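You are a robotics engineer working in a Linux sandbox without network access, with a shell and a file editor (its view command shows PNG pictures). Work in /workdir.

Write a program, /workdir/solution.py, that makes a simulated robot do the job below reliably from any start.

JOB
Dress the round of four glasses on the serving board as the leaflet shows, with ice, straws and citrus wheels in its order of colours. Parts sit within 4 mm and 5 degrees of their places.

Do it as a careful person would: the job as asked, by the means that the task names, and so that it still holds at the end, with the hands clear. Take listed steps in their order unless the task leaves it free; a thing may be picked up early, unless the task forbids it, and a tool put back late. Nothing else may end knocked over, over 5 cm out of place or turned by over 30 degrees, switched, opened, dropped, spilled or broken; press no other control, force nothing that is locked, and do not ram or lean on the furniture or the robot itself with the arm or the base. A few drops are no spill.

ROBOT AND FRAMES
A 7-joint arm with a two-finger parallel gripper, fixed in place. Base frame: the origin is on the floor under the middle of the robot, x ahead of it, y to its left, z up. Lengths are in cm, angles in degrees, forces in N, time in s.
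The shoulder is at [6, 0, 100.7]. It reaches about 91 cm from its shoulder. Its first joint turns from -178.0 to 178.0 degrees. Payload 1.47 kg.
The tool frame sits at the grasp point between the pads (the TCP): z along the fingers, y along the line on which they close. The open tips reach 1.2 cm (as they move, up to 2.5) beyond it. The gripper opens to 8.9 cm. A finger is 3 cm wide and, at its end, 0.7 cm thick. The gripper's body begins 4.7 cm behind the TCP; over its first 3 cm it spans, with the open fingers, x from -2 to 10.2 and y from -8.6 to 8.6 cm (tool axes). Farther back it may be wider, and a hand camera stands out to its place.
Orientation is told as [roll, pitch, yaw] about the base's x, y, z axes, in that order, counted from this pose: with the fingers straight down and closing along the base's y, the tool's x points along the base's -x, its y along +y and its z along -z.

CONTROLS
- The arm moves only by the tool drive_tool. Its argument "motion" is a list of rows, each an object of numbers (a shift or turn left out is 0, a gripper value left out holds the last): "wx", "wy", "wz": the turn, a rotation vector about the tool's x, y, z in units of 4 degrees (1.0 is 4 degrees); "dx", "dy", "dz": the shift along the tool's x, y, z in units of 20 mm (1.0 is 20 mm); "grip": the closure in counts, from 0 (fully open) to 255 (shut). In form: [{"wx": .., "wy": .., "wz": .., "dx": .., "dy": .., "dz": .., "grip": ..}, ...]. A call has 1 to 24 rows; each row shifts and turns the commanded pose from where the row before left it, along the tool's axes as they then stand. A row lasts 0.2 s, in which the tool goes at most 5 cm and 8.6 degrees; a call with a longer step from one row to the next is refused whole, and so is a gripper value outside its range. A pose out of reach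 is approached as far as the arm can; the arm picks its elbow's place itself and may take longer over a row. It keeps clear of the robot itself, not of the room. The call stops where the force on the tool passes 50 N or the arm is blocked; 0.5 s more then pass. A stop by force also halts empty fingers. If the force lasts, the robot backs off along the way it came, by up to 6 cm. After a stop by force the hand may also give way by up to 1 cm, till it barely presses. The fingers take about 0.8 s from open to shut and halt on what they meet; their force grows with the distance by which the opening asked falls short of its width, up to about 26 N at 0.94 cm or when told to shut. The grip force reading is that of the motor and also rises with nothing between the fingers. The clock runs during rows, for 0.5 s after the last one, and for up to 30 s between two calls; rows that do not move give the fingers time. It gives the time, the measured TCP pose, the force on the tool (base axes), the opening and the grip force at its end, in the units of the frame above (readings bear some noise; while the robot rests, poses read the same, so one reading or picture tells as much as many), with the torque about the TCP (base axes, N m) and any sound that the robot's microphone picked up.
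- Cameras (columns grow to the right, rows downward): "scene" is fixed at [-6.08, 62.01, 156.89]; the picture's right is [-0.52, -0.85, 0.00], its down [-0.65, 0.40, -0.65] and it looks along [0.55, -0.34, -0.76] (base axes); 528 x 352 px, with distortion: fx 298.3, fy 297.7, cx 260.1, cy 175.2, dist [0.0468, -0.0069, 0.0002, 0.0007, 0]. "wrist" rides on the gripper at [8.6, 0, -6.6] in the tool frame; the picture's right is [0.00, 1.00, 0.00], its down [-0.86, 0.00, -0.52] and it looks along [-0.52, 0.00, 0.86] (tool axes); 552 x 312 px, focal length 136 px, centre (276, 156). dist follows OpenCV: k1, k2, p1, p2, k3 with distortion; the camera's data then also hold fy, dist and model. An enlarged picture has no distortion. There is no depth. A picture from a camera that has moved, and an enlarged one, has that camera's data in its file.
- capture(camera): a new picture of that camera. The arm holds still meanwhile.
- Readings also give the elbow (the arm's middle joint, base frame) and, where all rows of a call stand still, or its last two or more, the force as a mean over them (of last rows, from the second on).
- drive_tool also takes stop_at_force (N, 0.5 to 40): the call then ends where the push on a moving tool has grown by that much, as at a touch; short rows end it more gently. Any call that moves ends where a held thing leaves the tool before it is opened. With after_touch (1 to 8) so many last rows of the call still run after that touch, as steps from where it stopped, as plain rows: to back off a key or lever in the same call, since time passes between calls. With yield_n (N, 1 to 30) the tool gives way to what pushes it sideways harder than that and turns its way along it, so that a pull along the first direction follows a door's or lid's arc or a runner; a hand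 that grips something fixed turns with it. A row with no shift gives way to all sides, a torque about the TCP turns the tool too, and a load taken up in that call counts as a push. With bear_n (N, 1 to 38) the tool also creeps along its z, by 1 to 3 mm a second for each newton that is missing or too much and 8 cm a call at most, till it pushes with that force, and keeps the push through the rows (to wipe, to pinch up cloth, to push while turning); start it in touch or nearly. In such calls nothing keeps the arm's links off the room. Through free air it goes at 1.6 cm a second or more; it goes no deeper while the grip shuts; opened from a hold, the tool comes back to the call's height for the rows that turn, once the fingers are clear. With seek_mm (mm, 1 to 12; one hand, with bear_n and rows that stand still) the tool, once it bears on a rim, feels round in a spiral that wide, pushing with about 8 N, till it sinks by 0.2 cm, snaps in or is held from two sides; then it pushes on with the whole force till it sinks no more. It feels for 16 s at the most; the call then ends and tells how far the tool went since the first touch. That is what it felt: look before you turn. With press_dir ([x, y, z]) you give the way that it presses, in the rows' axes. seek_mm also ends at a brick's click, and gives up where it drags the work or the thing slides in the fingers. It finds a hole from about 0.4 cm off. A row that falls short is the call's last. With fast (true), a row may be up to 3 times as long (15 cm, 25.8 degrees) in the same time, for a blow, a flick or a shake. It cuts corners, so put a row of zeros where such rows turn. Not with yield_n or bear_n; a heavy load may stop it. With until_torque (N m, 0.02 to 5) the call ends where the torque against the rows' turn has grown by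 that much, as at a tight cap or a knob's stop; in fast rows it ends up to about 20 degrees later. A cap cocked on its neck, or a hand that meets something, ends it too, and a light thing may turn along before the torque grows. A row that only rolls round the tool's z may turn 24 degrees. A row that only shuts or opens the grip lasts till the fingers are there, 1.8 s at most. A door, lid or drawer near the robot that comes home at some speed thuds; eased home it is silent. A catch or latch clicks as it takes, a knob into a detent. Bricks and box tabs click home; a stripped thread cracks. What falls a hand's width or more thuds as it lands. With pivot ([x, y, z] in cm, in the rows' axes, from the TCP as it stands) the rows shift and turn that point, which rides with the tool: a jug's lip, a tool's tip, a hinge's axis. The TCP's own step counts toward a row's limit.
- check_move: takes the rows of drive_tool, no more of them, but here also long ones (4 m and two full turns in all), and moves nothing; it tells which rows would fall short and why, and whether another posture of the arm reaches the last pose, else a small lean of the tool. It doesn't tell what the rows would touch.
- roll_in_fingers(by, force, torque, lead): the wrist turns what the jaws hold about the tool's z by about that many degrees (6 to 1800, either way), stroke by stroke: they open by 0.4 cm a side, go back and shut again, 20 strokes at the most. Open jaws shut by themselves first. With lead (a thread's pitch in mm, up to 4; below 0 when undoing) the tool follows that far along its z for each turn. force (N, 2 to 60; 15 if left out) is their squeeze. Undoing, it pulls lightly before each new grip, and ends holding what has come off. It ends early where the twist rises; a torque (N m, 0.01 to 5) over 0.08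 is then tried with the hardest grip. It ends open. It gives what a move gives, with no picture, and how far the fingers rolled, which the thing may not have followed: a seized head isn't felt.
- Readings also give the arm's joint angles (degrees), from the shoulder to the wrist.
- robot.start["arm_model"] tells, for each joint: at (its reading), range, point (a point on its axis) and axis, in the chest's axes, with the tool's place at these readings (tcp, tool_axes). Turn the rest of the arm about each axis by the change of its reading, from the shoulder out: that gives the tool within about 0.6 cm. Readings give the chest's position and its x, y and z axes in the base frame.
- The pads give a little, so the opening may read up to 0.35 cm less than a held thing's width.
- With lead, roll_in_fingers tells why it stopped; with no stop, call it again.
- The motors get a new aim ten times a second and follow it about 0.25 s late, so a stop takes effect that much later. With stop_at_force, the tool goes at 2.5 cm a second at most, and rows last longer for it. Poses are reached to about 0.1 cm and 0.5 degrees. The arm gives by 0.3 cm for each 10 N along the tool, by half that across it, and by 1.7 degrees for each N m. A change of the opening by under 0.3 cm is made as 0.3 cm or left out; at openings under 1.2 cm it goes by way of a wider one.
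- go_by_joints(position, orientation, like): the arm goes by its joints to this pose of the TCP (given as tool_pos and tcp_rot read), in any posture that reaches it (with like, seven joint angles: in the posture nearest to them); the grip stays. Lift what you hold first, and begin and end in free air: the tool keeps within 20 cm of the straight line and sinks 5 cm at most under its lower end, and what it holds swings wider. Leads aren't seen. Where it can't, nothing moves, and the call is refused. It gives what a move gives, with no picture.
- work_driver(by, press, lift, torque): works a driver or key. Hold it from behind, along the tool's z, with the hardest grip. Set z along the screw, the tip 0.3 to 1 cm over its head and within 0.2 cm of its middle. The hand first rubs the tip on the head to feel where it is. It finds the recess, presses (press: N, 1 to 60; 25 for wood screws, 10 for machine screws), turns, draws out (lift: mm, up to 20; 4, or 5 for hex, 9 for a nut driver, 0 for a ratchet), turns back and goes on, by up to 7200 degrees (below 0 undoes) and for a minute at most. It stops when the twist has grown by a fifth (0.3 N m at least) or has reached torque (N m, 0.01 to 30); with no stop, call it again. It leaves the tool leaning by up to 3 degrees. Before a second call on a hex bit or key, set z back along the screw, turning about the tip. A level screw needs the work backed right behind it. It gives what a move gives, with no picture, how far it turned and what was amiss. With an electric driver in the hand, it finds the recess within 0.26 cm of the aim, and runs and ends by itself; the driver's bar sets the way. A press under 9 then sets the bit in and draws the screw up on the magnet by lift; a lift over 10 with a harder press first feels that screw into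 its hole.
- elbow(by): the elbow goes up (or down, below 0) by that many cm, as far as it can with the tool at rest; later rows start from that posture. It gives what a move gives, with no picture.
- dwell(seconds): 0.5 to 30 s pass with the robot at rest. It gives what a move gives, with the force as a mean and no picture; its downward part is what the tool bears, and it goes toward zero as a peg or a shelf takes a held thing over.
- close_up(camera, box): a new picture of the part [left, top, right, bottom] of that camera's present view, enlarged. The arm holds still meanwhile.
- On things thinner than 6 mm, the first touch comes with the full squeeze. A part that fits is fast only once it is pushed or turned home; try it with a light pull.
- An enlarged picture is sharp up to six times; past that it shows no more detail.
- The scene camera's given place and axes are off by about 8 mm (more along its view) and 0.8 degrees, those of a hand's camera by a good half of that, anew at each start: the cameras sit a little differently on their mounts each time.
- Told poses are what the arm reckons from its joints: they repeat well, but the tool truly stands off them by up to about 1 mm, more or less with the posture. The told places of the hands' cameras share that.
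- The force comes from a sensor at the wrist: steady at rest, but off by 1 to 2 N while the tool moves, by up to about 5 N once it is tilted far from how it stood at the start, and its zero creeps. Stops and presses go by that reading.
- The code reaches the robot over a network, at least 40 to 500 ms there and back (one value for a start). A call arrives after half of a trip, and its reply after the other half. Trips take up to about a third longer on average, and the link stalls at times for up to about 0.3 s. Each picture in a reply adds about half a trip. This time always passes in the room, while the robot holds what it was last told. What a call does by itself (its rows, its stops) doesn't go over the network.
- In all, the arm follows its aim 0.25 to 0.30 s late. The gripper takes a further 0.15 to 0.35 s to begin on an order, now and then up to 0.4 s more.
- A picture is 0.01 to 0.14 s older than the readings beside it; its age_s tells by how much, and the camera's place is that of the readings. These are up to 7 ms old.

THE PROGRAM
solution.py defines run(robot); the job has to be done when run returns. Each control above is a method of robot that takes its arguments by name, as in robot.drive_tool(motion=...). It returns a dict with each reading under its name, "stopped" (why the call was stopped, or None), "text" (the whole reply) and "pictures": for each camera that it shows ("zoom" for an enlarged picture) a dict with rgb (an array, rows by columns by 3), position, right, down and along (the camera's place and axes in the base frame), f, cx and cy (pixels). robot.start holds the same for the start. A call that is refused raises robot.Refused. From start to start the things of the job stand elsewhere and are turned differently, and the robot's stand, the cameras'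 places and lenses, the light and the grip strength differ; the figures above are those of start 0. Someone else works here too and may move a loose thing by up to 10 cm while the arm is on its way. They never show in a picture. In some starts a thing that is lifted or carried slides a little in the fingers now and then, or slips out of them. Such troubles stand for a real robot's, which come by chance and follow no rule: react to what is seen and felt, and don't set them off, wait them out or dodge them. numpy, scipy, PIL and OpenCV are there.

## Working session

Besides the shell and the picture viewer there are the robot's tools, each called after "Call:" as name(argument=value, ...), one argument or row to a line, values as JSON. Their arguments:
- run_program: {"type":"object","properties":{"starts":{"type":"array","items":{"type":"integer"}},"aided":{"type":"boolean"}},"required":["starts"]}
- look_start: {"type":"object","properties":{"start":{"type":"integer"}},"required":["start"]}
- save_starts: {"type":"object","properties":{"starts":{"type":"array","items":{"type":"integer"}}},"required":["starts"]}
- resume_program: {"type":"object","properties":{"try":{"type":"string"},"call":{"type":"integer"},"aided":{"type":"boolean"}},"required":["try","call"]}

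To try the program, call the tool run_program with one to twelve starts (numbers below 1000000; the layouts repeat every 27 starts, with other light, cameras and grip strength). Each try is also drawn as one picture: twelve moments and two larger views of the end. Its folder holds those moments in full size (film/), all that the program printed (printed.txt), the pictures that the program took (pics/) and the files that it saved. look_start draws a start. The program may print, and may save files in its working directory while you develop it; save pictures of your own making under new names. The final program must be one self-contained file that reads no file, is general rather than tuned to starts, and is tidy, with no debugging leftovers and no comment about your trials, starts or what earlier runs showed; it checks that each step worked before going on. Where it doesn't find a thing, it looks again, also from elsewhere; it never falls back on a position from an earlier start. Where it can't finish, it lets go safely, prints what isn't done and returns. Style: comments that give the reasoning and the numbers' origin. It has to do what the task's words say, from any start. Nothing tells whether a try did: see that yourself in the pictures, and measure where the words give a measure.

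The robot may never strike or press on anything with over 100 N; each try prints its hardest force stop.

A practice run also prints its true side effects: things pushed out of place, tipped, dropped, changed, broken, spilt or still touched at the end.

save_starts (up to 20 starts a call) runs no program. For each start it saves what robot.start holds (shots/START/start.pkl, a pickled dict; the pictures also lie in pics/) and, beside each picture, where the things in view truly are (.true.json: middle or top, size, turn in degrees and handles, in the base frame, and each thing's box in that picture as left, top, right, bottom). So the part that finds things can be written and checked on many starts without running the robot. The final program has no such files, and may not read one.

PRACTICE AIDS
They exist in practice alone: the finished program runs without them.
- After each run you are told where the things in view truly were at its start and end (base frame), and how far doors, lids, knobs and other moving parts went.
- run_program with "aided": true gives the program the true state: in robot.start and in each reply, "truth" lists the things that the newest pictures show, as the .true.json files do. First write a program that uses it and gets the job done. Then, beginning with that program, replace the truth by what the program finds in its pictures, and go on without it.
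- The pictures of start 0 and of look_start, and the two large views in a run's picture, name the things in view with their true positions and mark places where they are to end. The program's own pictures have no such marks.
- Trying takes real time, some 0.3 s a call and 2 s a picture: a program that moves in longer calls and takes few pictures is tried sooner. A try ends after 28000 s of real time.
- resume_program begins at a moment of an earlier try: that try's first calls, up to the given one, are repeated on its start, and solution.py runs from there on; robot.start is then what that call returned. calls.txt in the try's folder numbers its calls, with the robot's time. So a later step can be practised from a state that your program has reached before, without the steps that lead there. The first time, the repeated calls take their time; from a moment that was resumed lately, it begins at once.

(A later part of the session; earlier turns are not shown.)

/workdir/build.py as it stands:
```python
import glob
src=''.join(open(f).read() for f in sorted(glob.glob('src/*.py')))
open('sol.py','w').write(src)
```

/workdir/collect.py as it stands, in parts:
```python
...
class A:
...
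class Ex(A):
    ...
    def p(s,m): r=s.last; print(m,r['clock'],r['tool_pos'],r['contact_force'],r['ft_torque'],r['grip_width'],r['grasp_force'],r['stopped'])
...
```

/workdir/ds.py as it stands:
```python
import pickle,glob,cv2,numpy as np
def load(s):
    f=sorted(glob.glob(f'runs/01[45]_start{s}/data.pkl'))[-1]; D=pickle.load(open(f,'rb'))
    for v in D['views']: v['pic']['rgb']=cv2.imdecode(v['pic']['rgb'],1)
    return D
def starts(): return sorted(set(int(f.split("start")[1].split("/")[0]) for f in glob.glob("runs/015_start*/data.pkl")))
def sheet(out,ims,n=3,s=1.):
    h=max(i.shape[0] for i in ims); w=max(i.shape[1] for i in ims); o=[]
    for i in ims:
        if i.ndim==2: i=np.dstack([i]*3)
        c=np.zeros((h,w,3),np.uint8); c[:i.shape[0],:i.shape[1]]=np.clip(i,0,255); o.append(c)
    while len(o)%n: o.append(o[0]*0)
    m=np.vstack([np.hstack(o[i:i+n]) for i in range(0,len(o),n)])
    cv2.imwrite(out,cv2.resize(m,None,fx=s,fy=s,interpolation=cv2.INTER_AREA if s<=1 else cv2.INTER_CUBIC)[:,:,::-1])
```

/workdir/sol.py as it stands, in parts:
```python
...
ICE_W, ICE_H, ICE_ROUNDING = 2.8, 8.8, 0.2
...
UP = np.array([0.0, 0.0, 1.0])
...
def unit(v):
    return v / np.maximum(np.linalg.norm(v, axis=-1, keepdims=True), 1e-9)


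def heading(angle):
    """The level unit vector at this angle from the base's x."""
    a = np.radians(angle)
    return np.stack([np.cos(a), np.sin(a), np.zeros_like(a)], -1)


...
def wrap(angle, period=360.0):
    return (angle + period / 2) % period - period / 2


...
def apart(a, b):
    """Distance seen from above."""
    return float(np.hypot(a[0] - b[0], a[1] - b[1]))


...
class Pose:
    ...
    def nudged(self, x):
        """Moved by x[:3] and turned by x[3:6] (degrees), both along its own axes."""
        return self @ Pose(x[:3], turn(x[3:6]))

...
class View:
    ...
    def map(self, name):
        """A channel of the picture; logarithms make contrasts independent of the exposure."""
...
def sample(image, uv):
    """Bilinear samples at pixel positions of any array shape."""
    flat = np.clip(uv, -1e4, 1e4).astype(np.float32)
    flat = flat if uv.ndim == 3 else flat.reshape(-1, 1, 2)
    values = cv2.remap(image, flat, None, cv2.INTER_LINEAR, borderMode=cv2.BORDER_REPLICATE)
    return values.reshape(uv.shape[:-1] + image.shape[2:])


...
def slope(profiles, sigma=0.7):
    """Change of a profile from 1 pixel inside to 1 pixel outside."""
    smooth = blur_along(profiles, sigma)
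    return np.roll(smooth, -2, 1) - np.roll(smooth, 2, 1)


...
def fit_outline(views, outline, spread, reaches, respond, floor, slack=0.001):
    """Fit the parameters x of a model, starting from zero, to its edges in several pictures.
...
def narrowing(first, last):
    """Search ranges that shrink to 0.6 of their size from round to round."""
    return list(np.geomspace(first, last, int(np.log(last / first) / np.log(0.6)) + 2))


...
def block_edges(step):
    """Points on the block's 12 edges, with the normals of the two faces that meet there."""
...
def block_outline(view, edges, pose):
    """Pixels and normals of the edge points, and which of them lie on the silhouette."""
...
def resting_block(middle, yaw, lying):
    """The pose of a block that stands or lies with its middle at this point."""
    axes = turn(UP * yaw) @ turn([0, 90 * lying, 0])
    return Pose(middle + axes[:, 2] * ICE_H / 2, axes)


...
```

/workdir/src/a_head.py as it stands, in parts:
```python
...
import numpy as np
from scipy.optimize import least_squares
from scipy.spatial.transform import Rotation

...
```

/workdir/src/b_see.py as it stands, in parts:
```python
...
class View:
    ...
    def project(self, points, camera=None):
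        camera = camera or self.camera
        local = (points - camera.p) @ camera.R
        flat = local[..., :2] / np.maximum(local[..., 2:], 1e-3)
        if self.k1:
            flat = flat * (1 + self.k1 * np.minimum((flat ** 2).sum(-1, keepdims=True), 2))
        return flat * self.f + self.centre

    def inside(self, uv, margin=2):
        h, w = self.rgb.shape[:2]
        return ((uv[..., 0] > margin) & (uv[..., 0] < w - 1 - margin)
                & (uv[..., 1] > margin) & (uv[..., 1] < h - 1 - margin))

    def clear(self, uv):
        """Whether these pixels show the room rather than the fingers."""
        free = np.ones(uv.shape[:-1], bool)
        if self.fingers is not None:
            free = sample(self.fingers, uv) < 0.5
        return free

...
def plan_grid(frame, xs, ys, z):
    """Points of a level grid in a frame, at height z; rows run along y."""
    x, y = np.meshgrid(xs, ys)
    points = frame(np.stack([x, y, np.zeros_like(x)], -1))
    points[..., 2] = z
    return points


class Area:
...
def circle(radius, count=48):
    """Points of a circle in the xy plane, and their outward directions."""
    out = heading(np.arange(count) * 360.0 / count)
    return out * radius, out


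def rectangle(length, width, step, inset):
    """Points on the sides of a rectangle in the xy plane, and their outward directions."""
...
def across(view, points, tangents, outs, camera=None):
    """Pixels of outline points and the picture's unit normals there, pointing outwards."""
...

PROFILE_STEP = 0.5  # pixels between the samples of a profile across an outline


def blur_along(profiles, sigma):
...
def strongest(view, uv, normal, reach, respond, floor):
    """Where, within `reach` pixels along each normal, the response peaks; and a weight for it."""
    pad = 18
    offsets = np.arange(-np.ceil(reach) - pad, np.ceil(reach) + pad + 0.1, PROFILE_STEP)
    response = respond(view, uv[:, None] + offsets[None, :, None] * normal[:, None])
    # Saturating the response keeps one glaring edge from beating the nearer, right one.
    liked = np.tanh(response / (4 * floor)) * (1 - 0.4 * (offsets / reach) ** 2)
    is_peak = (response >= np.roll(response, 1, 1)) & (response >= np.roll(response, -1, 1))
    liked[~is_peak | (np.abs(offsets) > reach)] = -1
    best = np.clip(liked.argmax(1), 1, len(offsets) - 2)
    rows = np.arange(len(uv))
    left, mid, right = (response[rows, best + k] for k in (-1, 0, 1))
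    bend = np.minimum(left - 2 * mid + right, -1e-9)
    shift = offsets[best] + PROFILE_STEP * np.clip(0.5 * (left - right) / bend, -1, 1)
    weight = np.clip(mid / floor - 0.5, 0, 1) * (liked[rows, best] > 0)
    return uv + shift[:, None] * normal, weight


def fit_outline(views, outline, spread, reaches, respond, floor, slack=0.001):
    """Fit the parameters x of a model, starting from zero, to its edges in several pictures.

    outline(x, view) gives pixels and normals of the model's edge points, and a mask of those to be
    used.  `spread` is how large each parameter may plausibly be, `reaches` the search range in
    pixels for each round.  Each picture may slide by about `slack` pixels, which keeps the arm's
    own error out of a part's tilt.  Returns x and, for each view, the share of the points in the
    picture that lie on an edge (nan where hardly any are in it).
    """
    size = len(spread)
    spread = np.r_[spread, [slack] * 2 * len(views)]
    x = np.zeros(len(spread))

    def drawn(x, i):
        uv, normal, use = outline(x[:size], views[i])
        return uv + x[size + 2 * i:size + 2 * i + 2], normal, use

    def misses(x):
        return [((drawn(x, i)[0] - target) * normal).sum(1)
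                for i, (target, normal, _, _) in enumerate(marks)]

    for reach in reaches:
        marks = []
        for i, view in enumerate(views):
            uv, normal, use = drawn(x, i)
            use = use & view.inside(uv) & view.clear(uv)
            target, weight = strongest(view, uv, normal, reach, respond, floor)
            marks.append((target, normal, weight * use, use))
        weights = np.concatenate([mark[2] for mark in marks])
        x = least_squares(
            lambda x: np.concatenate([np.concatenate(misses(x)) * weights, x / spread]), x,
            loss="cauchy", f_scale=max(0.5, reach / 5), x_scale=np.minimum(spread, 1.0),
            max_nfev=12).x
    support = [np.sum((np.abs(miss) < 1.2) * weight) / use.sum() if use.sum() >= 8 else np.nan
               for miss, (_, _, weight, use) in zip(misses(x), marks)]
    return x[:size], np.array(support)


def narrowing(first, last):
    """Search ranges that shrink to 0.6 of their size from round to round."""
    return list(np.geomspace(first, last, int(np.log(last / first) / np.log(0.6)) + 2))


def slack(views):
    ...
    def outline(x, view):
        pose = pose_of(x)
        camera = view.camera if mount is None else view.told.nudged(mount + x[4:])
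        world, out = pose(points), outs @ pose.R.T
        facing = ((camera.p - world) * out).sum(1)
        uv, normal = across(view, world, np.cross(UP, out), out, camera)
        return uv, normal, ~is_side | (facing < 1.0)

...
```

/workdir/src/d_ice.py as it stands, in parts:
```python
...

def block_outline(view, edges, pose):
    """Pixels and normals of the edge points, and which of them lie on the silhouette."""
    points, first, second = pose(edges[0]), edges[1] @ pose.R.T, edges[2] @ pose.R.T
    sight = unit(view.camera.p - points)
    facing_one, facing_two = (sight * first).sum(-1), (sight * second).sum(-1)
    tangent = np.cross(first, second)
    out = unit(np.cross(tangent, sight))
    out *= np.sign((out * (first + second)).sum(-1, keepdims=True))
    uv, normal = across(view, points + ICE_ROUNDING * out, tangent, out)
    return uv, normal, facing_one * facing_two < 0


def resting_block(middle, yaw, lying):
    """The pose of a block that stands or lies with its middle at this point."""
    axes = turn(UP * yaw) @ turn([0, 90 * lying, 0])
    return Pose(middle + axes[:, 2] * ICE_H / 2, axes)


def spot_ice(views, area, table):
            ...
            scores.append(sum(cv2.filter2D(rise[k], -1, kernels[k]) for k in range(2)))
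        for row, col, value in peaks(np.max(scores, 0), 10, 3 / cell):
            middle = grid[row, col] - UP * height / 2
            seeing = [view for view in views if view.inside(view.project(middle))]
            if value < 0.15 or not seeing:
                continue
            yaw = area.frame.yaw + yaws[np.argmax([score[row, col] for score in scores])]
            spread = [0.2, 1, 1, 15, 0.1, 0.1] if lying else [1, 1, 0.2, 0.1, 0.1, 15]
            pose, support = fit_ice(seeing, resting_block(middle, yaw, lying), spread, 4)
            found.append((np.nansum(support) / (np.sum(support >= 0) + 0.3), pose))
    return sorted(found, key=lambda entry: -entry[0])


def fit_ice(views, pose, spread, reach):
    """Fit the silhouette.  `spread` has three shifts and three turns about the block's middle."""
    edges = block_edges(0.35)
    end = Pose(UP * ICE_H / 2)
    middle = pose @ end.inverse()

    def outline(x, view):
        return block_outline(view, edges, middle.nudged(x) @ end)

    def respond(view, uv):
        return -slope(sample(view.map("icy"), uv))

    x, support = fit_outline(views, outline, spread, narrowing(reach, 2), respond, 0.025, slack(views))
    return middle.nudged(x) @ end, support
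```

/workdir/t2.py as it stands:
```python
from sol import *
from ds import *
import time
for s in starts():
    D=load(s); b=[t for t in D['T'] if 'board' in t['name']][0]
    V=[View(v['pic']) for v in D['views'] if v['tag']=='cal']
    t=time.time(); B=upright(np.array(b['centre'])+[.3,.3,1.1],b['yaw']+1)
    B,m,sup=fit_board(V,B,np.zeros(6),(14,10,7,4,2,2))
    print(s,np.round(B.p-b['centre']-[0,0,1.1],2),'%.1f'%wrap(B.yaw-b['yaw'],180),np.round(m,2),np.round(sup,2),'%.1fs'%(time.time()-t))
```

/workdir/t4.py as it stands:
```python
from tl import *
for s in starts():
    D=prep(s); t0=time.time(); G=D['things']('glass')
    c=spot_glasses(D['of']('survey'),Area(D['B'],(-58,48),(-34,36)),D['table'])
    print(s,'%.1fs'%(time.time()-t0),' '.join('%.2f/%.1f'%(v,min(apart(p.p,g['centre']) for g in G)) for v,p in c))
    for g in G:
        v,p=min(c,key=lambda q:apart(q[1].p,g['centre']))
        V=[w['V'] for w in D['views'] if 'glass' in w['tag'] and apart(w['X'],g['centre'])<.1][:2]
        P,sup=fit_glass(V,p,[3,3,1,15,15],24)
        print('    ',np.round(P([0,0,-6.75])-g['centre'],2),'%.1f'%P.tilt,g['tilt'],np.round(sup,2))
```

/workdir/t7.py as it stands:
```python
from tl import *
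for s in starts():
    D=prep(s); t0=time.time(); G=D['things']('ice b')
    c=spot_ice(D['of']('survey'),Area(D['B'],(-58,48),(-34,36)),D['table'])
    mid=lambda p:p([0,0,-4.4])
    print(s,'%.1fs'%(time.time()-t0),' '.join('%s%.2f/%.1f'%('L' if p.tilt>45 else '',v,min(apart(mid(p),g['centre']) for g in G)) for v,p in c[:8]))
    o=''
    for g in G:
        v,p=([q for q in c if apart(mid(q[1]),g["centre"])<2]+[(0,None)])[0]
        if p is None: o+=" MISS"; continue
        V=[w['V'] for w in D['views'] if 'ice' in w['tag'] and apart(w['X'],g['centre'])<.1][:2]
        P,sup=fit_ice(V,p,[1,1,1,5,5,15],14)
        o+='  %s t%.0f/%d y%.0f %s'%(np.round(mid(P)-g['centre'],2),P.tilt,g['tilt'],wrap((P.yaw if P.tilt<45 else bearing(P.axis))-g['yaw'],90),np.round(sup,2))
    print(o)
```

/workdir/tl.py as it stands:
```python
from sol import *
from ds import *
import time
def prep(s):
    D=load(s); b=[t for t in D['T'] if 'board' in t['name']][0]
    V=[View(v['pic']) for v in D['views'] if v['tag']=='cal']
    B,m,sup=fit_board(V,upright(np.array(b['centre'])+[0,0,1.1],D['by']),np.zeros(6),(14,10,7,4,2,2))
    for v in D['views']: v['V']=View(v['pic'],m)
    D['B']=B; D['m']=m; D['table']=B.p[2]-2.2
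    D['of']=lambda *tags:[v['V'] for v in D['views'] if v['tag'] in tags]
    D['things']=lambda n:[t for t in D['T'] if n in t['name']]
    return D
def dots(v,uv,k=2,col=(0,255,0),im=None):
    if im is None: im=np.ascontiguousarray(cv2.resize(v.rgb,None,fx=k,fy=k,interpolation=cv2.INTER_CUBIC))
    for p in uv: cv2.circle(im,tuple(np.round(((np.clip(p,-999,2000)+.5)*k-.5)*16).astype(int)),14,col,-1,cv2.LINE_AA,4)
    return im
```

View /workdir/v/a.png

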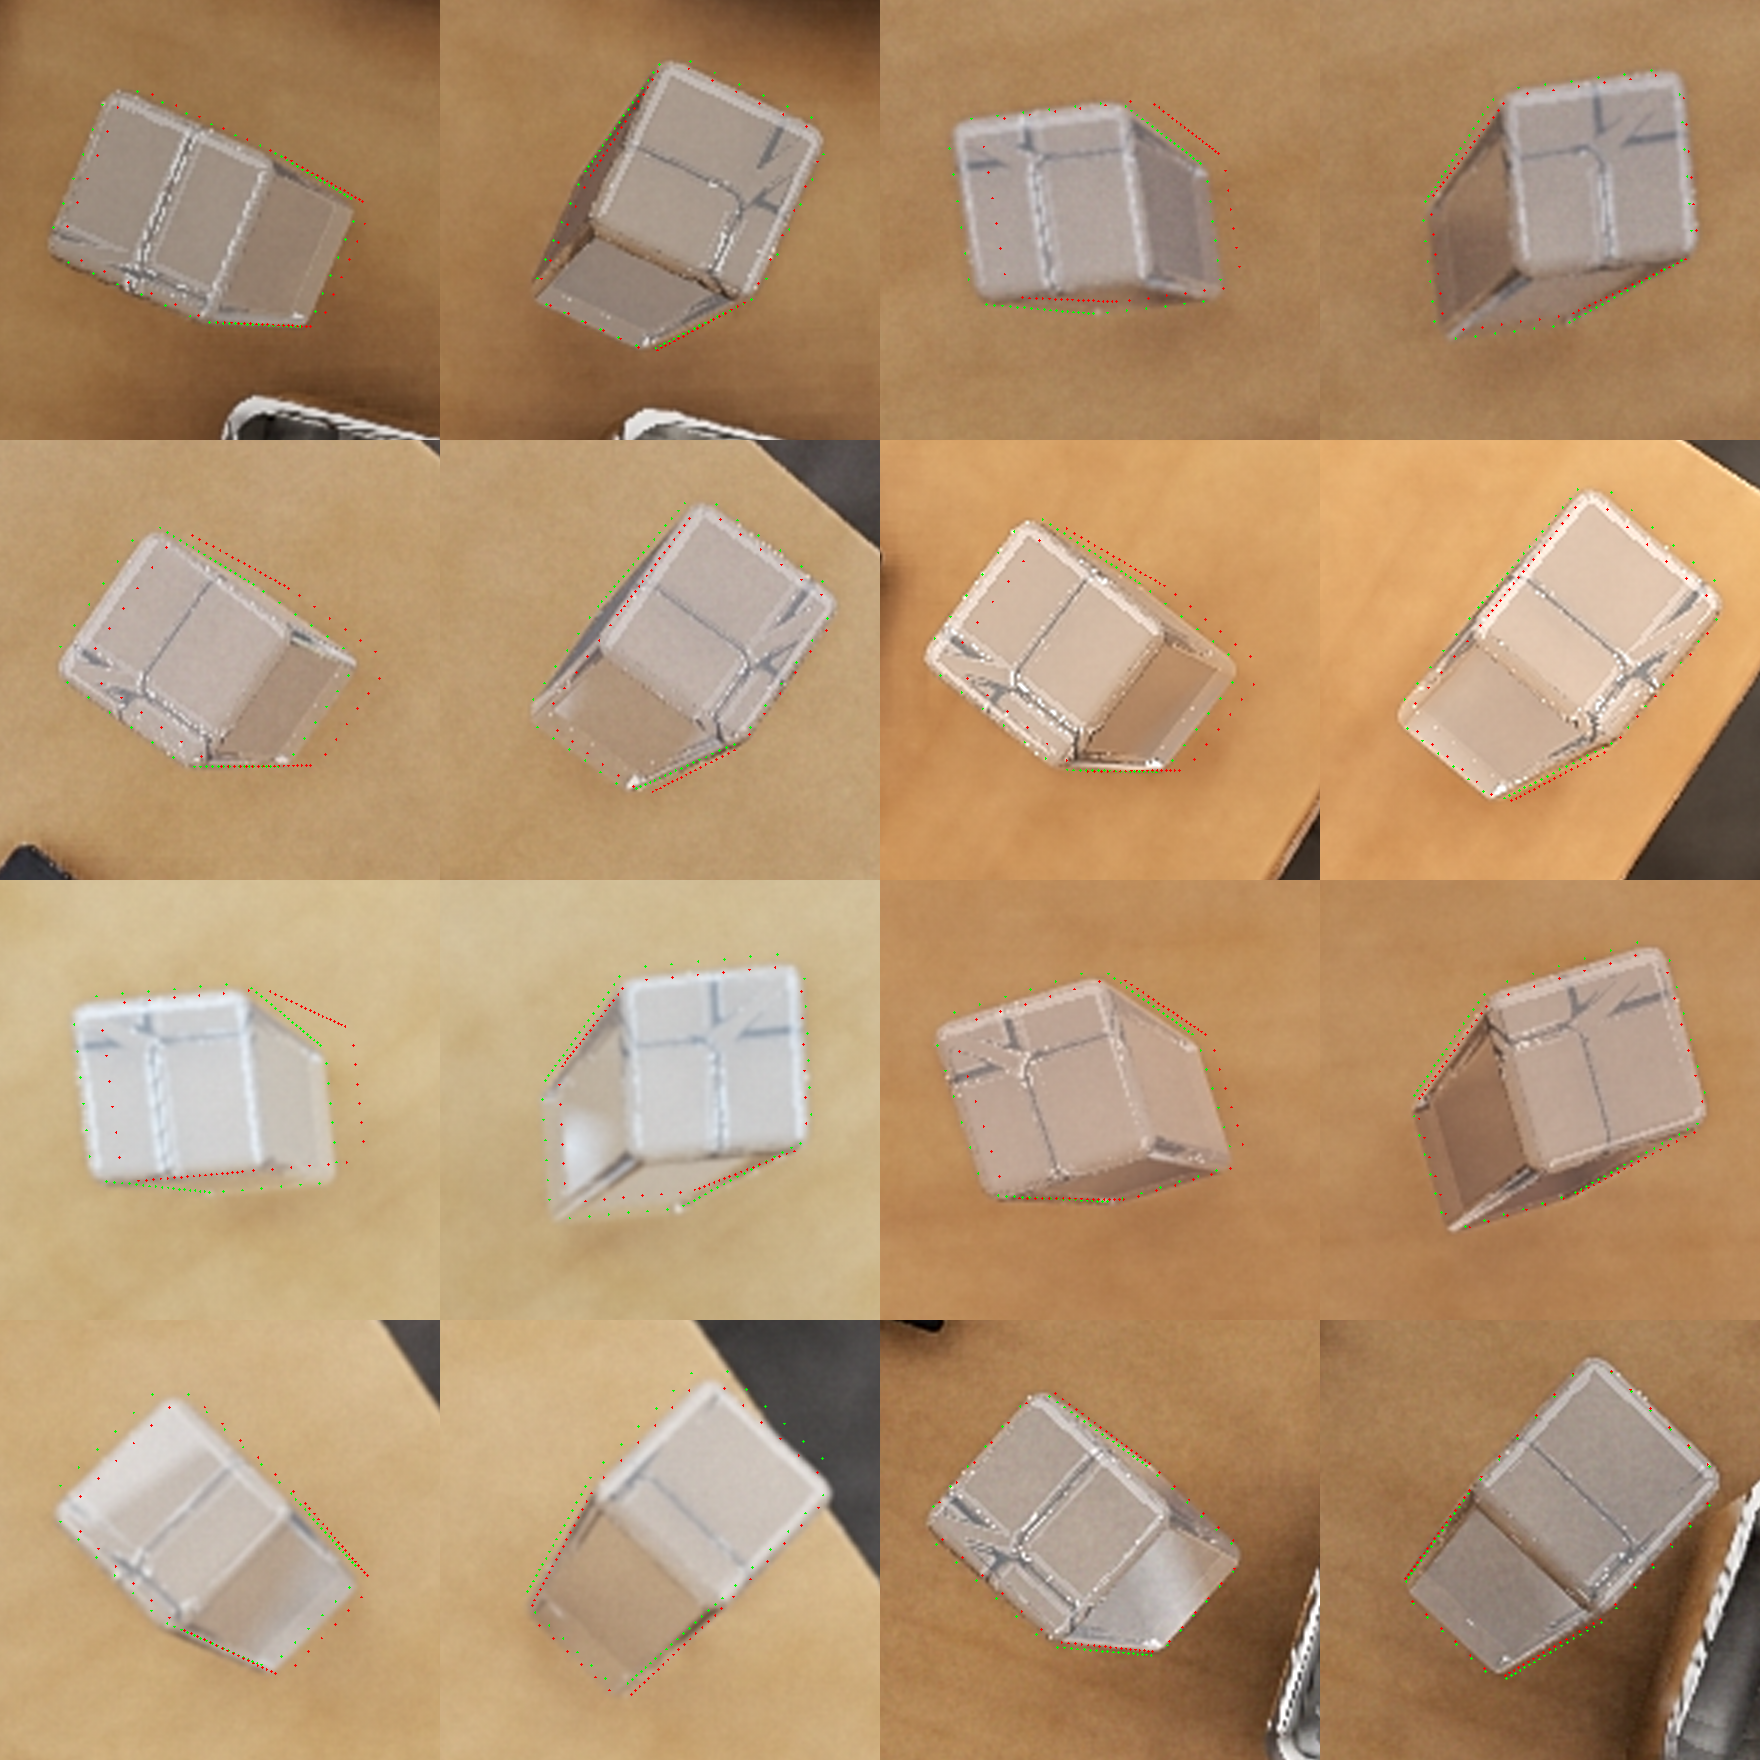

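```bash
cd /workdir && python3 - <<'E'
s=open('src/b_see.py').read()
a=s.index('    size = len(spread)\n'); b=s.index('def narrowing')
s=s[:a]+'''    size = len(spread)
    spread = np.r_[spread, [slack] * 2 * len(views)]
    x = np.zeros(len(spread))
    for reach in reaches:
        misses, weights, slopes, used = [], [], [], []
        for i, view in enumerate(views):
            slide = slice(size + 2 * i, size + 2 * i + 2)
            uv, normal, use = outline(x[:size], view)
            change = np.zeros((len(uv), len(x)))
            for k, step in enumerate(np.eye(size) * 1e-3):
                change[:, k] = ((outline(x[:size] + step, view)[0] - uv) * normal).sum(1) / 1e-3
            change[:, slide] = normal
            uv = uv + x[slide]
            use = use & view.inside(uv) & view.clear(uv)
            miss, weight = strongest(view, uv, normal, reach, respond, floor)
            misses.append(miss)
            weights.append(weight * use)
            slopes.append(change)
            used.append(use)
        # Least squares in which points far from the consensus lose their say (Cauchy weights).
        change, miss, step = np.vstack(slopes), np.concatenate(misses), np.zeros(len(x))
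        for tolerance in np.geomspace(reach, max(0.5, reach / 5), 8):
            weight = np.concatenate(weights) / (1 + ((miss - change @ step) / tolerance) ** 2)
            weighted = change.T * weight * POINT_WEIGHT
            step = np.linalg.solve(weighted @ change + np.diag(spread ** -2.0),
                                   weighted @ miss - x / spread ** 2)
        x += step
    support = [np.sum((np.abs(miss - change @ step) < 1.2) * weight) / use.sum()
               if use.sum() >= 8 else np.nan
               for miss, change, weight, use in zip(misses, slopes, weights, used)]
    return x[:size], np.array(support)


'''+s[b:]
s=s.replace("    return uv + shift[:, None] * normal, weight","    return shift, weight")
s=s.replace('''"""Where, within `reach` pixels along each normal, the response peaks; and a weight for it."""''','''"""How far along each normal, within `reach` pixels, the response peaks; and a weight for it."""''')
s=s.replace('''across an outline
''','''across an outline
POINT_WEIGHT = 0.5  # neighbouring points err alike, so each counts as good to 1.4 pixels only
''')
open('src/b_see.py','w').write(s)
s=open('src/a_head.py').read()
s=s.replace("from scipy.optimize import least_squares\n","")
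open('src/a_head.py','w').write(s)
E
python3 build.py; python3 t2.py; python3 t4.py | awk '{printf "%s|", $0} NR%5==0{print ""}' | sed 's/  */ /g' | cut -d'|' -f2-;  python3 t7.py | sed 's/  */ /g' | grep -v 's [0-9L]'
```

```text
0 [ 0.15 -0.02 -0.13] -0.2 [0.49 0.14 0.   0.1  0.07 0.54] [0.79 0.76 0.82 0.8  0.91 0.84 0.92] 0.1s
1 [ 0.03 -0.06 -0.02] -0.4 [ 0.6  -0.01 -0.18  0.41  0.01  0.32] [0.83 0.75 0.88 0.81 1.   0.93 0.94] 0.1s
2 [-0.01  0.04 -0.07] -0.2 [ 0.39 -0.33 -0.34 -0.43  0.45 -0.04] [0.61 0.71 0.92 0.76 0.97 0.87 0.87] 0.1s
6 [ 0.07 -0.04 -0.02] 0.2 [ 0.2   0.26 -0.42  0.05  0.29 -0.  ] [0.84 0.73 0.96 0.77 0.96 0.86 0.9 ] 0.1s
8 [ 0.09  0.01 -0.06] -0.2 [ 0.02 -0.24 -0.36 -0.64 -0.06 -0.04] [0.78 0.73 0.99 0.83 0.91 0.86 0.91] 0.1s
9 [-0.19  0.07 -0.05] 0.1 [ 0.05 -0.38  0.23  0.24  0.11 -0.05] [0.84 0.78 0.88 0.81 0.96 0.61 0.96] 0.1s
11 [-0.06  0.05 -0.19] 0.2 [0.07 0.25 0.27 0.62 0.02 0.3 ] [0.76 0.76 0.97 0.81 1.   0.9  0.93] 0.1s
12 [ 0.02 -0.08 -0.12] 0.1 [-0.18  0.08  0.16  0.01 -0.97  0.32] [0.81 0.7  0.95 0.76 0.93 0.68 0.84] 0.1s
13 [ 0.02  0.04 -0.15] -0.1 [ 0.21  0.43  0.08  0.22  0.04 -0.22] [0.84 0.72 0.96 0.83 0.97 0.93 0.89] 0.1s
16 [ 0.01 -0.02 -0.09] 0.0 [-0.26  0.47 -0.57 -0.08  0.25 -0.06] [0.71 0.71 0.81 0.74 0.89 0.88 0.92] 0.1s
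17 [ 0.11  0.02 -0.08] 0.4 [ 0.3   0.15  0.19 -0.86 -0.34  0.15] [0.71 0.73 0.77 0.76 0.87 0.83 0.92] 0.1s
19 [ 0.17 -0.06 -0.04] -0.4 [ 0.14  0.06  0.19  0.28 -0.55 -0.2 ] [0.75 0.71 0.79 0.78 0.97 0.88 0.88] 0.1s
 [ 0.17 0.09 -0.05] 10.1 10 [1. 1.]| [ 0.13 -0.1 0. ] 0.7 0 [1. 1.]| [ 0.22 -0.03 -0. ] 0.1 0 [1. 1.]| [ 0.12 -0.03 0.01] 0.4 0 [1. 1.]|
 [-0.12 -0.3 0.2 ] 9.0 8 [0.92 0.79]| [ 0.04 -0.03 0.03] 0.5 0 [0.98 1. ]| [ 0.09 -0.04 0.01] 0.4 0 [0.97 1. ]| [ 0.08 -0.02 0.02] 0.2 0 [1. 1.]|
 [ 0.02 -0.04 0.07] 8.0 7 [0.97 1. ]| [ 0.05 -0.03 0.09] 0.3 0 [1. 0.95]| [-0.04 -0. 0.08] 0.3 0 [0.97 1. ]| [0.09 0.01 0.11] 0.3 0 [0.98 1. ]|
 [ 0.04 -0. 0.13] 0.5 0 [0.98 1. ]| [0.1 0.06 0.12] 0.7 0 [1. 0.98]| [ 0.14 -0.05 0.11] 0.6 0 [0.98 1. ]| [0.08 0.02 0.14] 0.7 0 [1. 1.]|
 [ 0.05 0. -0.02] 11.3 11 [1. 0.96]| [-0.05 0.08 -0.01] 0.2 0 [1. 1.]| [-0.07 -0.01 -0.04] 6.9 8 [1. 1.]| [-0.02 -0.03 0.02] 0.1 0 [0.98 1. ]|
 [-0.05 -0.04 0.08] 0.6 0 [1. 0.83]| [-0.14 -0.08 0.04] 0.9 0 [0.98 1. ]| [-0.04 -0.1 0.06] 0.7 0 [0.91 1. ]| [-0.1 -0.03 0.05] 0.4 0 [1. 1.]|
 [-0.08 -0.08 -0.3 ] 9.7 9 [0.98 0.95]| [-0.01 0.27 -0.28] 1.5 0 [0.9 0.76]| [-0.04 -0.11 -0.16] 0.3 0 [0.98 1. ]| [-0.04 -0.02 -0.2 ] 0.3 0 [0.98 0.97]|
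 [ 0.04 -0.07 -0.03] 0.7 0 [0.98 1. ]| [-0.02 -0.08 -0.03] 0.0 0 [1. 1.]| [ 0.03 -0.15 -0.06] 11.7 11 [0.99 0.86]| [ 0.03 -0.1 -0.08] 0.4 0 [1. 0.98]|
 [ 0.09 -0.06 -0.11] 0.2 0 [1. 1.]| [ 0.07 0.13 -0.17] 11.0 11 [0.94 0.98]| [ 0.06 0.09 -0.1 ] 0.1 0 [1. 1.]| [ 0.07 0.06 -0.09] 0.3 0 [1. 1.]|
 [0.02 0.01 0.01] 0.3 0 [0.98 1. ]| [-0.09 -0.06 0. ] 0.6 0 [1. 0.97]| [-0.04 0.03 -0.03] 0.4 0 [1. 1.]| [-0.04 0.06 -0.05] 0.4 0 [1. 1.]|
 [-0.01 0.01 -0.02] 0.9 0 [1. 1.]| [ 0.12 -0.07 0.01] 0.5 0 [0.98 0.97]| [ 0.08 -0.1 0.05] 0.8 0 [1. 0.92]| [ 0.1 0.01 -0.03] 7.6 7 [1. 0.98]|
 [ 0.12 -0.1 0.09] 0.7 0 [1. 1.]| [ 0.13 -0.08 0.07] 0.6 0 [1. 1.]| [ 0.09 -0.03 0.09] 0.6 0 [1. 1.]| [ 0.15 -0.06 -0. ] 8.9 9 [0.98 1. ]|
 [ 0.14 0.06 -0.03] t1/0 y1 [0.85 1. ] [ 0.07 -0.14 -0.07] t0/0 y-0 [0.94 0.97] [ 0.16 -0.08 -0.06] t0/0 y-0 [0.88 0.89] [ 0.19 -0.09 -0.15] t0/0 y3 [0.78 0.73]
 [ 0.02 -0.02 -0.29] t0/0 y-2 [0.99 0.83] [ 0.06 -0.08 -0.19] t0/0 y0 [0.97 0.9 ] MISS [ 0.04 -0.1 -0.36] t0/0 y-1 [0.9 0.73]
 [ 0.04 0. -0.1 ] t0/0 y-0 [0.9 0.85] [ 0.04 0.05 -0.05] t0/0 y-2 [0.8 0.77] [ 0.02 0.01 -0.04] t0/0 y-1 [0.85 0.98] [ 0.04 0. -0.05] t0/0 y0 [0.79 0.9 ]
 [ 0.07 -0.1 0.01] t0/0 y0 [1. 0.88] [ 0.15 -0.13 -0.18] t1/0 y0 [0.6 0.65] [-0.03 -0.16 -0.12] t0/0 y-0 [0.98 0.95] [ 0.11 -0. 0.07] t91/90 y0 [1. 0.99]
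 [ 0.01 0.06 -0.27] t0/0 y1 [0.9 0.97] [-0.07 0.01 -0.09] t0/0 y1 [1. 1.] [ 0.03 -0. -0.19] t90/90 y-12 [0.9 0.9] [ 0.05 -0.01 -0.35] t0/0 y-0 [0.98 0.69]
 [-0.19 0.09 -0.09] t0/0 y0 [0.95 0.8 ] [-0.1 -0.07 -0.11] t0/0 y1 [0.98 1. ] [-0.29 0.07 -0.15] t0/0 y1 [0.93 0.91] [-0.14 0.07 -0.1 ] t0/0 y1 [0.99 0.91]
 [-0.15 0.05 -0.39] t0/0 y0 [0.97 1. ] [-0.08 -0.03 -0.25] t0/0 y2 [0.97 0.92] [-0.1 0.11 -0.47] t0/0 y-1 [0.93 0.99] [-0.13 0. -0.25] t90/90 y0 [1. 0.73]
 [ 0.06 0.05 -0.46] t0/0 y0 [1. 0.88] [-0.01 -0.02 -0.36] t0/0 y-0 [0.95 0.67] [ 0.04 -0.02 -0.43] t0/0 y-2 [0.98 0.92] [ 0.07 -0.05 -0.35] t0/0 y-0 [0.89 0.43]
 [ 0.08 0.05 -0.25] t0/0 y-0 [1. 1.] [ 0.06 0.06 -0.2 ] t0/0 y0 [1. 1.] [ 0.07 0.07 -0.23] t0/0 y0 [0.9 0.98] [ 0.09 0.12 -0.33] t0/0 y-0 [1. 0.94]
 [-0.05 -0.03 -0.2 ] t89/90 y-1 [1. 0.5] [-0.05 0. -0.16] t1/0 y-0 [0.49 0.62] [-0.1 0.01 -0.13] t0/0 y-0 [1. 0.98] [-0.04 0. -0.18] t0/0 y-1 [0.78 0.93]
 [ 0.09 0.01 -0.29] t1/0 y2 [0.84 0.8 ] [ 0.11 0.08 -0.26] t0/0 y-2 [0.99 0.81] [ 0.08 -0.02 -0.09] t90/90 y-0 [0.99 0.83] [ 0.02 -0.04 -0.09] t0/0 y-1 [0.85 0.88]
 [ 0.06 -0.12 0.15] t0/0 y-1 [1. 1.] [ 0.06 -0.19 -0.13] t0/0 y-1 [0.75 0.91] [ 0.08 -0.11 0.08] t0/0 y-0 [0.99 0.98] [ 0.05 -0.09 -0.4 ] t0/0 y-1 [0.94 0.59]
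```

```bash
cd /workdir && cat > t10.py <<'E'
from tl import *
import sol
cases=[]
for s in starts():
    D=prep(s)
    for g in D['things']('ice b'):
        if g['tilt']: continue
        V=[w['V'] for w in D['views'] if 'ice' in w['tag'] and apart(w['X'],g['centre'])<.1][:2]
        P0=resting_block(np.array(g['centre'])+D['B'].p-np.array(D['things']('board')[0]['centre'])-[0,0,1.1+-.08],g['yaw'],False)
        cases.append((V,P0))
def run(ch,top,sil,W,rd):
    sol.ICE_W=W; sol.ICE_ROUNDING=rd; E=[];S=[]
    edges=block_edges(.35); istop=(edges[2][:,2]>.5)
    for V,P0 in cases:
        pose=P0.nudged([.2,-.2,0,0,0,4])
        def outline(x,view):
            uv,n,rim=block_outline(view,edges,pose.nudged(x)); return uv,n,(rim&sil)|(istop&top)
        x,sup=fit_outline(V,outline,[1,1,.5,.01,.01,15],narrowing(10,2),lambda v,uv:-slope(sample(v.map(ch),uv)),.025,1)
        P=pose.nudged(x); E.append(np.r_[P.p-P0.p,wrap(P.yaw-P0.yaw,90)]); S.append(np.mean(sup))
    print(ch,top,sil,W,rd,np.round(np.mean(E,0),2),np.round(np.std(E,0),2),np.round(np.abs(E).max(0),2),'%.2f %.2f'%(np.mean(S),min(S)))
for ch in('icy','blue','pale'):
    for top,sil in((False,True),(True,True),(True,False)): run(ch,top,sil,2.8,.2)
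for W,rd in((2.75,.2),(2.8,.3),(2.72,.2)): run('icy',True,True,W,rd);run('icy',True,False,W,rd)
E
python3 t10.py
```

```text
icy False True 2.8 0.2 [-0.02 -0.01 -0.17 -0.11] [0.07 0.06 0.12 0.91] [0.15 0.14 0.41 1.93] 0.89 0.64
icy True True 2.8 0.2 [-0.01 -0.01 -0.16 -0.11] [0.07 0.06 0.12 0.85] [0.15 0.15 0.41 1.88] 0.81 0.66
icy True False 2.8 0.2 [-0.01 -0.01 -0.18 -0.01] [0.07 0.07 0.13 0.52] [0.15 0.21 0.75 1.8 ] 0.74 0.58
blue False True 2.8 0.2 [-0.02 -0.01 -0.16 -0.12] [0.07 0.06 0.14 1.11] [0.15 0.14 0.42 2.96] 0.84 0.52
blue True True 2.8 0.2 [-0.01 -0.01 -0.16 -0.19] [0.07 0.06 0.14 1.09] [0.15 0.15 0.41 3.13] 0.77 0.56
blue True False 2.8 0.2 [-0.   -0.   -0.2  -0.02] [0.08 0.07 0.14 0.55] [0.15 0.21 0.78 2.2 ] 0.70 0.54
pale False True 2.8 0.2 [-0.01 -0.   -0.13 -0.06] [0.11 0.08 0.22 2.75] [ 0.5   0.23  0.63 10.11] 0.82 0.06
pale True True 2.8 0.2 [-0.01 -0.01 -0.15 -0.29] [0.08 0.08 0.18 1.28] [0.2  0.19 0.66 5.61] 0.77 0.15
pale True False 2.8 0.2 [-0.01 -0.01 -0.16 -0.07] [0.07 0.07 0.12 0.34] [0.17 0.2  0.57 0.8 ] 0.73 0.41
icy True True 2.75 0.2 [-0.03 -0.02  0.05 -0.02] [0.07 0.06 0.13 0.95] [0.17 0.17 0.33 2.39] 0.84 0.72
icy True False 2.75 0.2 [-0.01 -0.   -0.08 -0.09] [0.07 0.07 0.11 0.41] [0.14 0.17 0.43 1.11] 0.84 0.64
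icy True True 2.8 0.3 [-0.02 -0.02  0.02 -0.08] [0.07 0.06 0.13 0.82] [0.17 0.16 0.32 2.51] 0.80 0.60
icy True False 2.8 0.3 [-0.   -0.01 -0.1  -0.01] [0.07 0.07 0.13 0.5 ] [0.15 0.21 0.67 1.59] 0.73 0.57
icy True True 2.72 0.2 [-0.03 -0.02  0.16  0.13] [0.07 0.06 0.13 1.15] [0.18 0.16 0.46 2.82] 0.83 0.68
icy True False 2.72 0.2 [-0.01 -0.01 -0.01 -0.1 ] [0.07 0.06 0.1  0.42] [0.16 0.14 0.26 1.1 ] 0.88 0.67
```

```bash
cd /workdir && python3 - <<'E'
s=open('src/d_ice.py').read()
a=s.index('def block_outline'); b=s.index('def resting_block')
s=s[:a]+'''def block_outline(view, edges, pose, whole):
    """Pixels and normals of the edge points, and which lie on the silhouette or the upper face."""
    points, first, second = pose(edges[0]), edges[1] @ pose.R.T, edges[2] @ pose.R.T
    sight = unit(view.camera.p - points)
    tangent = np.cross(first, second)
    out = unit(np.cross(tangent, sight))
    if whole:
        use = (sight * first).sum(1) * (sight * second).sum(1) < 0
        outward = first + second
    else:
        use = np.maximum(first[:, 2], second[:, 2]) > 0.75
        outward = np.where(first[:, 2:] > second[:, 2:], second, first)
    out *= np.sign((out * outward).sum(1, keepdims=True))
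    # The brightness falls off 0.4 mm inside the true edge, where the rounding turns away.
    return across(view, points + (ICE_ROUNDING - 0.04) * out, tangent, out) + (use,)


'''+s[b:]
s=s.replace("def fit_ice(views, pose, spread, reach):","def fit_ice(views, pose, spread, reach, whole=False):").replace('"""Fit the silhouette.  `spread` has three shifts and three turns about the block\'s middle."""','"""Fit the block\'s edges.  `spread` has three shifts and three turns about its middle."""').replace("middle.nudged(x) @ end)\n\n    def","middle.nudged(x) @ end, whole)\n\n    def")
s=s.replace('''            pose, support = fit_ice(seeing, resting_block(middle, yaw, lying), spread, 4)
''','''            pose, face = fit_ice(seeing, resting_block(middle, yaw, lying), spread, 4)
            support = (face + fit_ice(seeing, pose, [0.05] * 6, 2, whole=True)[1]) / 2
''')
open('src/d_ice.py','w').write(s)
E
python3 build.py;  python3 t7.py | sed 's/  */ /g' | cut -c1-200; python3 -c "
from ds import *
ims=[]
for s in starts():
    ims+=[v['pic']['rgb'][:,60:500] for v in load(s)['views'] if v['tag']=='rack'][s%2:][:1]
sheet('v/a.png',ims,4,1)
"
```

```text
0 0.7s 0.85/0.2 0.84/0.3 0.81/0.2 0.71/0.2 L0.55/10.5 0.48/8.8 L0.44/10.4 L0.43/12.9
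 [ 0.38 -0.17 0.04] t5/0 y-2 [0.89 0.67] [-0.24 -0.36 0.03] t6/0 y-0 [1. 0.92] [ 0.2 -0.3 0.04] t3/0 y-1 [0.97 0.92] [ 0.33 -0.14 0.13] t3/0 y-0 [0.86 0.94]
1 0.8s 0.87/0.1 0.87/0.1 0.85/0.2 L0.43/22.5 L0.38/23.2 L0.38/21.3 0.35/36.4 0.32/23.7
 [-0.2 -0.1 0.04] t3/0 y-1 [1. 0.92] [ 0.12 -0.13 -0.01] t1/0 y0 [0.86 0.92] MISS [-0.08 -0.19 -0.04] t2/0 y-0 [1. 0.86]
2 0.7s 0.86/0.0 0.84/0.1 0.78/0.1 0.69/0.1 L0.44/17.5 L0.42/16.1 0.41/8.9 L0.41/15.1
 [-0.14 0.01 0.08] t3/0 y1 [1. 0.92] [ 0.16 -0.05 0.16] t2/0 y-0 [0.75 0.97] [ 0. -0.01 0.09] t1/0 y-0 [0.92 0.83] [-0.04 0.05 0.09] t2/0 y-0 [0.97 1. ]
6 0.6s 0.79/0.2 0.77/0.2 0.77/0.1 L0.74/0.1 L0.49/18.6 L0.38/16.1 0.37/17.1 L0.34/19.3
 [0.05 0.06 0.17] t2/0 y-0 [0.97 0.94] [-0.04 -0.06 0.1 ] t2/0 y0 [1. 0.94] [-0.02 -0.19 0.1 ] t0/0 y0 [1. 0.94] [ 0.49 -0.37 2.21] t78/90 y-2 [0.89 0.9 ]
8 0.7s 0.86/0.0 L0.82/0.1 0.77/0.2 0.77/0.1 0.45/15.1 0.41/27.4 0.40/31.3 0.38/31.7
 [-0.2 -0.08 -0.05] t4/0 y-0 [0.92 1. ] [-0.09 0.1 0. ] t1/0 y1 [0.72 0.97] [-0.09 0.1 0.14] t91/90 y-12 [0.99 0.97] [ 0. -0.07 -0.04] t1/0 y-1 [0.92 0.94]
9 0.7s 0.90/0.1 0.85/0.1 0.81/0.1 0.67/0.3 L0.50/11.1 L0.47/14.2 L0.44/6.8 0.36/22.5
 [-0.17 -0.08 0.05] t3/0 y-0 [1. 0.94] [ 0.01 -0.1 -0.01] t2/0 y0 [0.75 0.67] [-0.61 0.28 0.01] t6/0 y1 [0.8 0.78] [-0.08 -0.12 0.14] t3/0 y-0 [0.89 0.89]
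11 0.6s 0.80/0.2 0.80/0.1 0.80/0.0 L0.78/0.1 L0.46/8.4 L0.43/8.8 L0.42/20.8 L0.39/19.8
 [-0.18 0.01 -0.36] t1/0 y0 [0.53 0.92] [ 0.13 -0.06 -0.19] t3/0 y-0 [0.94 1. ] [-0.33 -0.11 -0.21] t4/0 y-1 [0.88 0.92] [-0.13 -0.01 0.07] t88/90 y1 [0.63 0.69]
12 0.8s 0.87/0.1 0.84/0.2 0.83/0.1 0.68/0.2 0.43/34.8 L0.43/53.7 0.43/35.8 L0.41/1.7
 [ 0.22 -0.05 -0.3 ] t2/0 y-0 [0.97 1. ] [-0.13 -0.07 -0.19] t2/0 y-1 [0.81 0.97] [-0.55 0.15 -0.52] t9/0 y0 [0.97 0.74] [0.13 0.54 0.01] t8/0 y-0 [0.94 0.86]
13 0.6s 0.84/0.1 0.84/0.2 0.80/0.2 L0.48/12.4 0.46/0.5 L0.46/15.0 L0.46/14.6 L0.46/8.6
 [-0.05 -0.03 -0.06] t2/0 y0 [1. 0.97] [ 0.21 -0.06 -0.06] t3/0 y-0 [0.89 0.83] [ 0.04 0. -0.12] t1/0 y1 [0.92 0.86] [-0.04 -0.14 -0.06] t4/0 y-0 [0.89 0.94]
16 0.7s 0.84/0.1 0.76/0.1 L0.71/0.1 0.70/0.1 0.52/21.3 0.45/21.4 L0.44/30.5 L0.43/37.1
 [-0.08 -0.12 0.19] t89/90 y-1 [0.64 0.84] [-0.21 -0.08 -0.03] t2/0 y-0 [1. 0.97] [-0.12 -0.06 0.06] t1/0 y-0 [1. 0.92] [-0.03 0.13 0.02] t2/0 y0 [0.78 1. ]
17 0.7s 0.85/0.1 L0.83/0.2 0.78/0.1 0.71/0.1 L0.52/9.0 L0.46/11.1 L0.44/14.5 0.42/16.9
 [ 0.18 -0.04 0.03] t2/0 y0 [0.86 0.94] [ 0.04 -0.07 0.02] t2/0 y-0 [0.94 0.92] [-0.1 0. 0.19] t89/90 y0 [0.76 0.93] [ 0.17 -0.19 -0.01] t3/0 y-1 [0.86 0.94]
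19 0.6s 0.79/0.2 0.69/0.3 0.66/0.2 0.61/0.3 L0.41/33.5 L0.35/17.3 L0.35/24.7 L0.34/19.4
 [-0.1 -0.25 0.25] t3/0 y0 [0.72 0.78] [-0.03 -0.23 0.07] t2/0 y-1 [0.94 0.86] [-0.01 -0.2 0.2 ] t2/0 y-0 [0.53 0.92] [ 0.02 -0.2 -0.13] t1/0 y-0 [0.97 0.97]
```

View /workdir/v/a.png

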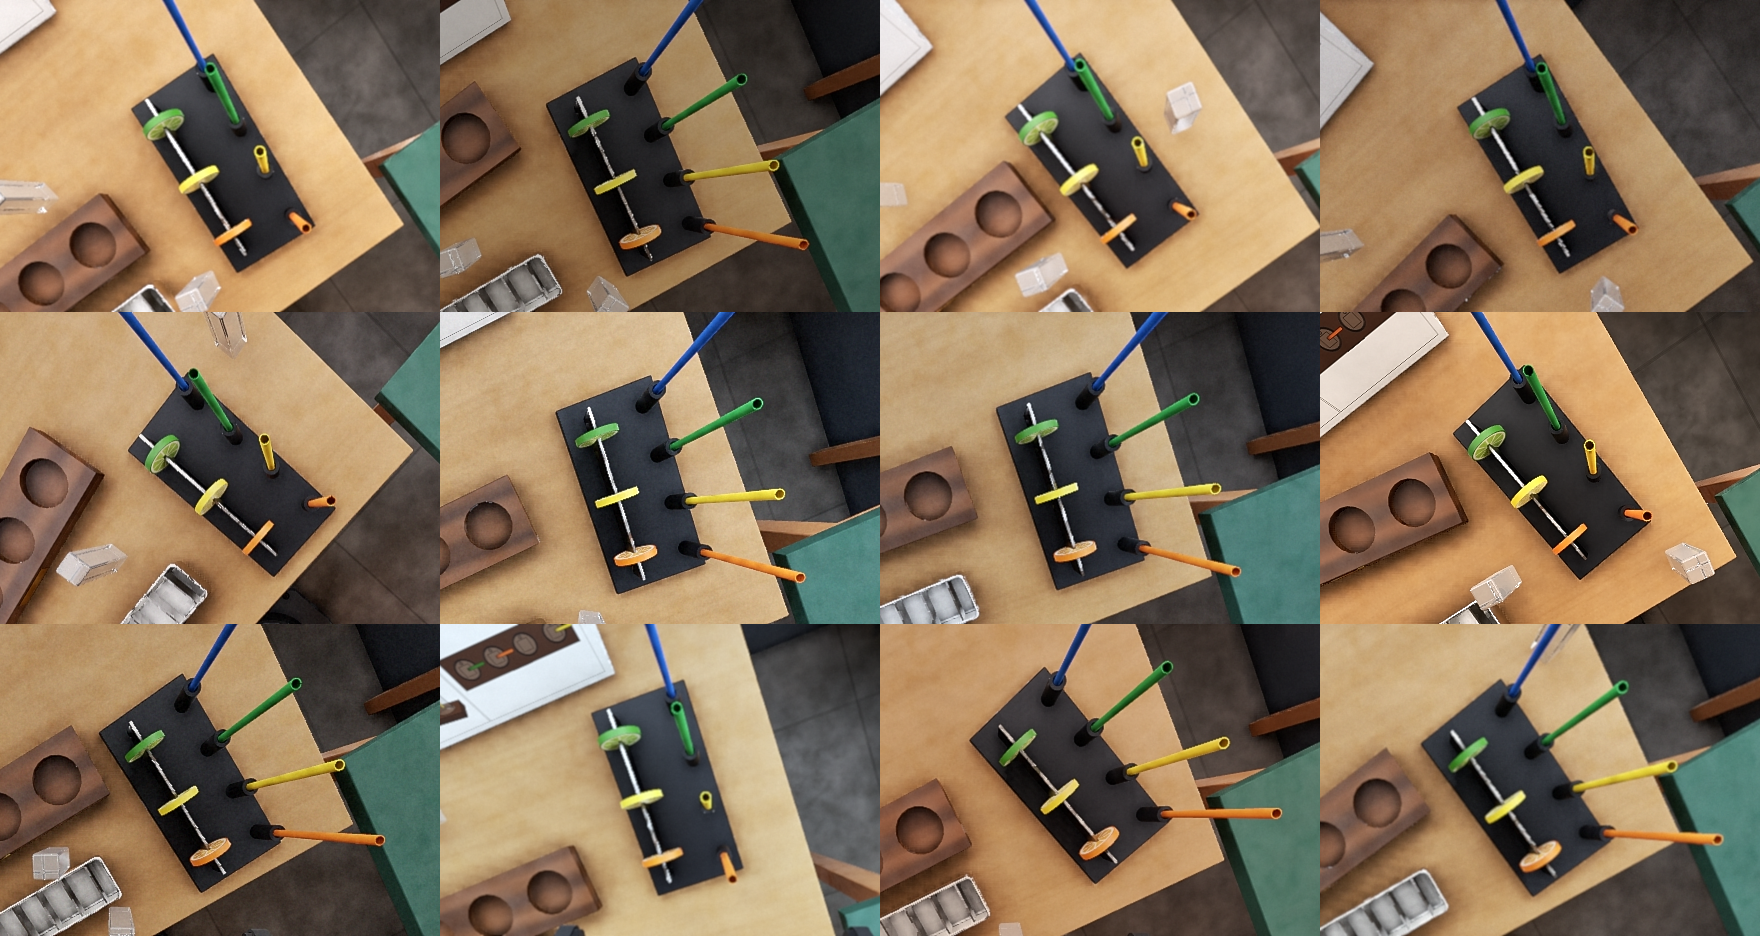

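```bash
cd /workdir && cat > t11.py <<'E'
from tl import *
im=np.full((700,700,3),255,np.uint8); A={}
def put(n,c):
    A.setdefault(n,[]).append([c[0]-c[1],c[1]-c[2],c.mean()])
    col=tuple(int(x) for x in np.exp(c)-20); p=(int(350+300*(c[0]-c[1])),int(450-250*(c[1]-c[2])))
    if 'wheel' in n: cv2.rectangle(im,(p[0]-4,p[1]-4),(p[0]+4,p[1]+4),col,1)
    elif n=='wood': cv2.drawMarker(im,p,(0,0,0),0,6)
    else: cv2.circle(im,p,3,col,-1)
for s in starts():
    D=prep(s); S=sorted(D['things']('straw'),key=lambda t:-np.array(t['centre'])@heading(D['by']+90))
    for v in D['of']('rack')+D['of']('survey')[3:]:
        for n,t in zip(('blue','green','yellow','orange'),S):
            uv=v.project(np.array(t['centre'])+UP*np.linspace(-2,8,12)[:,None]); ok=v.inside(uv)
            if ok.sum()>4: put(n,np.median(sample(v.colours,uv[ok]),0))
        for t in D['things']('wheel'):
            a=np.linspace(-50,50,9); uv=v.project(np.array(t['centre'])+2.35*(np.outer(np.sin(np.radians(a)),heading(t['yaw']))+np.outer(np.cos(np.radians(a)),UP)))
            put(t['name'],np.median(sample(v.colours,uv),0))
        g=plan_grid(D['B'],np.arange(10,18,.5),np.r_[np.arange(6,9,.5),np.arange(-9,-6,.5)],74); uv=v.project(g).reshape(-1,2)
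        put('wood',np.median(sample(v.colours,uv[v.inside(uv)]),0))
for n,a in A.items(): print(n,np.round(np.median(a,0),2),np.round(np.std(a,0),2))
cv2.imwrite('v/a.png',im[:,:,::-1])
E
python3 t11.py
```

```text
blue [-0.52 -0.59  4.38] [0.17 0.09 0.22]
green [-0.74  0.66  4.45] [0.09 0.08 0.23]
yellow [0.13 1.05 4.97] [0.07 0.14 0.19]
orange [0.45 0.72 4.93] [0.11 0.09 0.22]
lime wheel [-0.41  0.54  4.96] [0.05 0.08 0.12]
orange wheel [0.31 0.63 5.1 ] [0.07 0.12 0.12]
lemon wheel [0.04 0.69 5.3 ] [0.03 0.15 0.12]
wood [0.21 0.31 5.07] [0.05 0.04 0.14]
```

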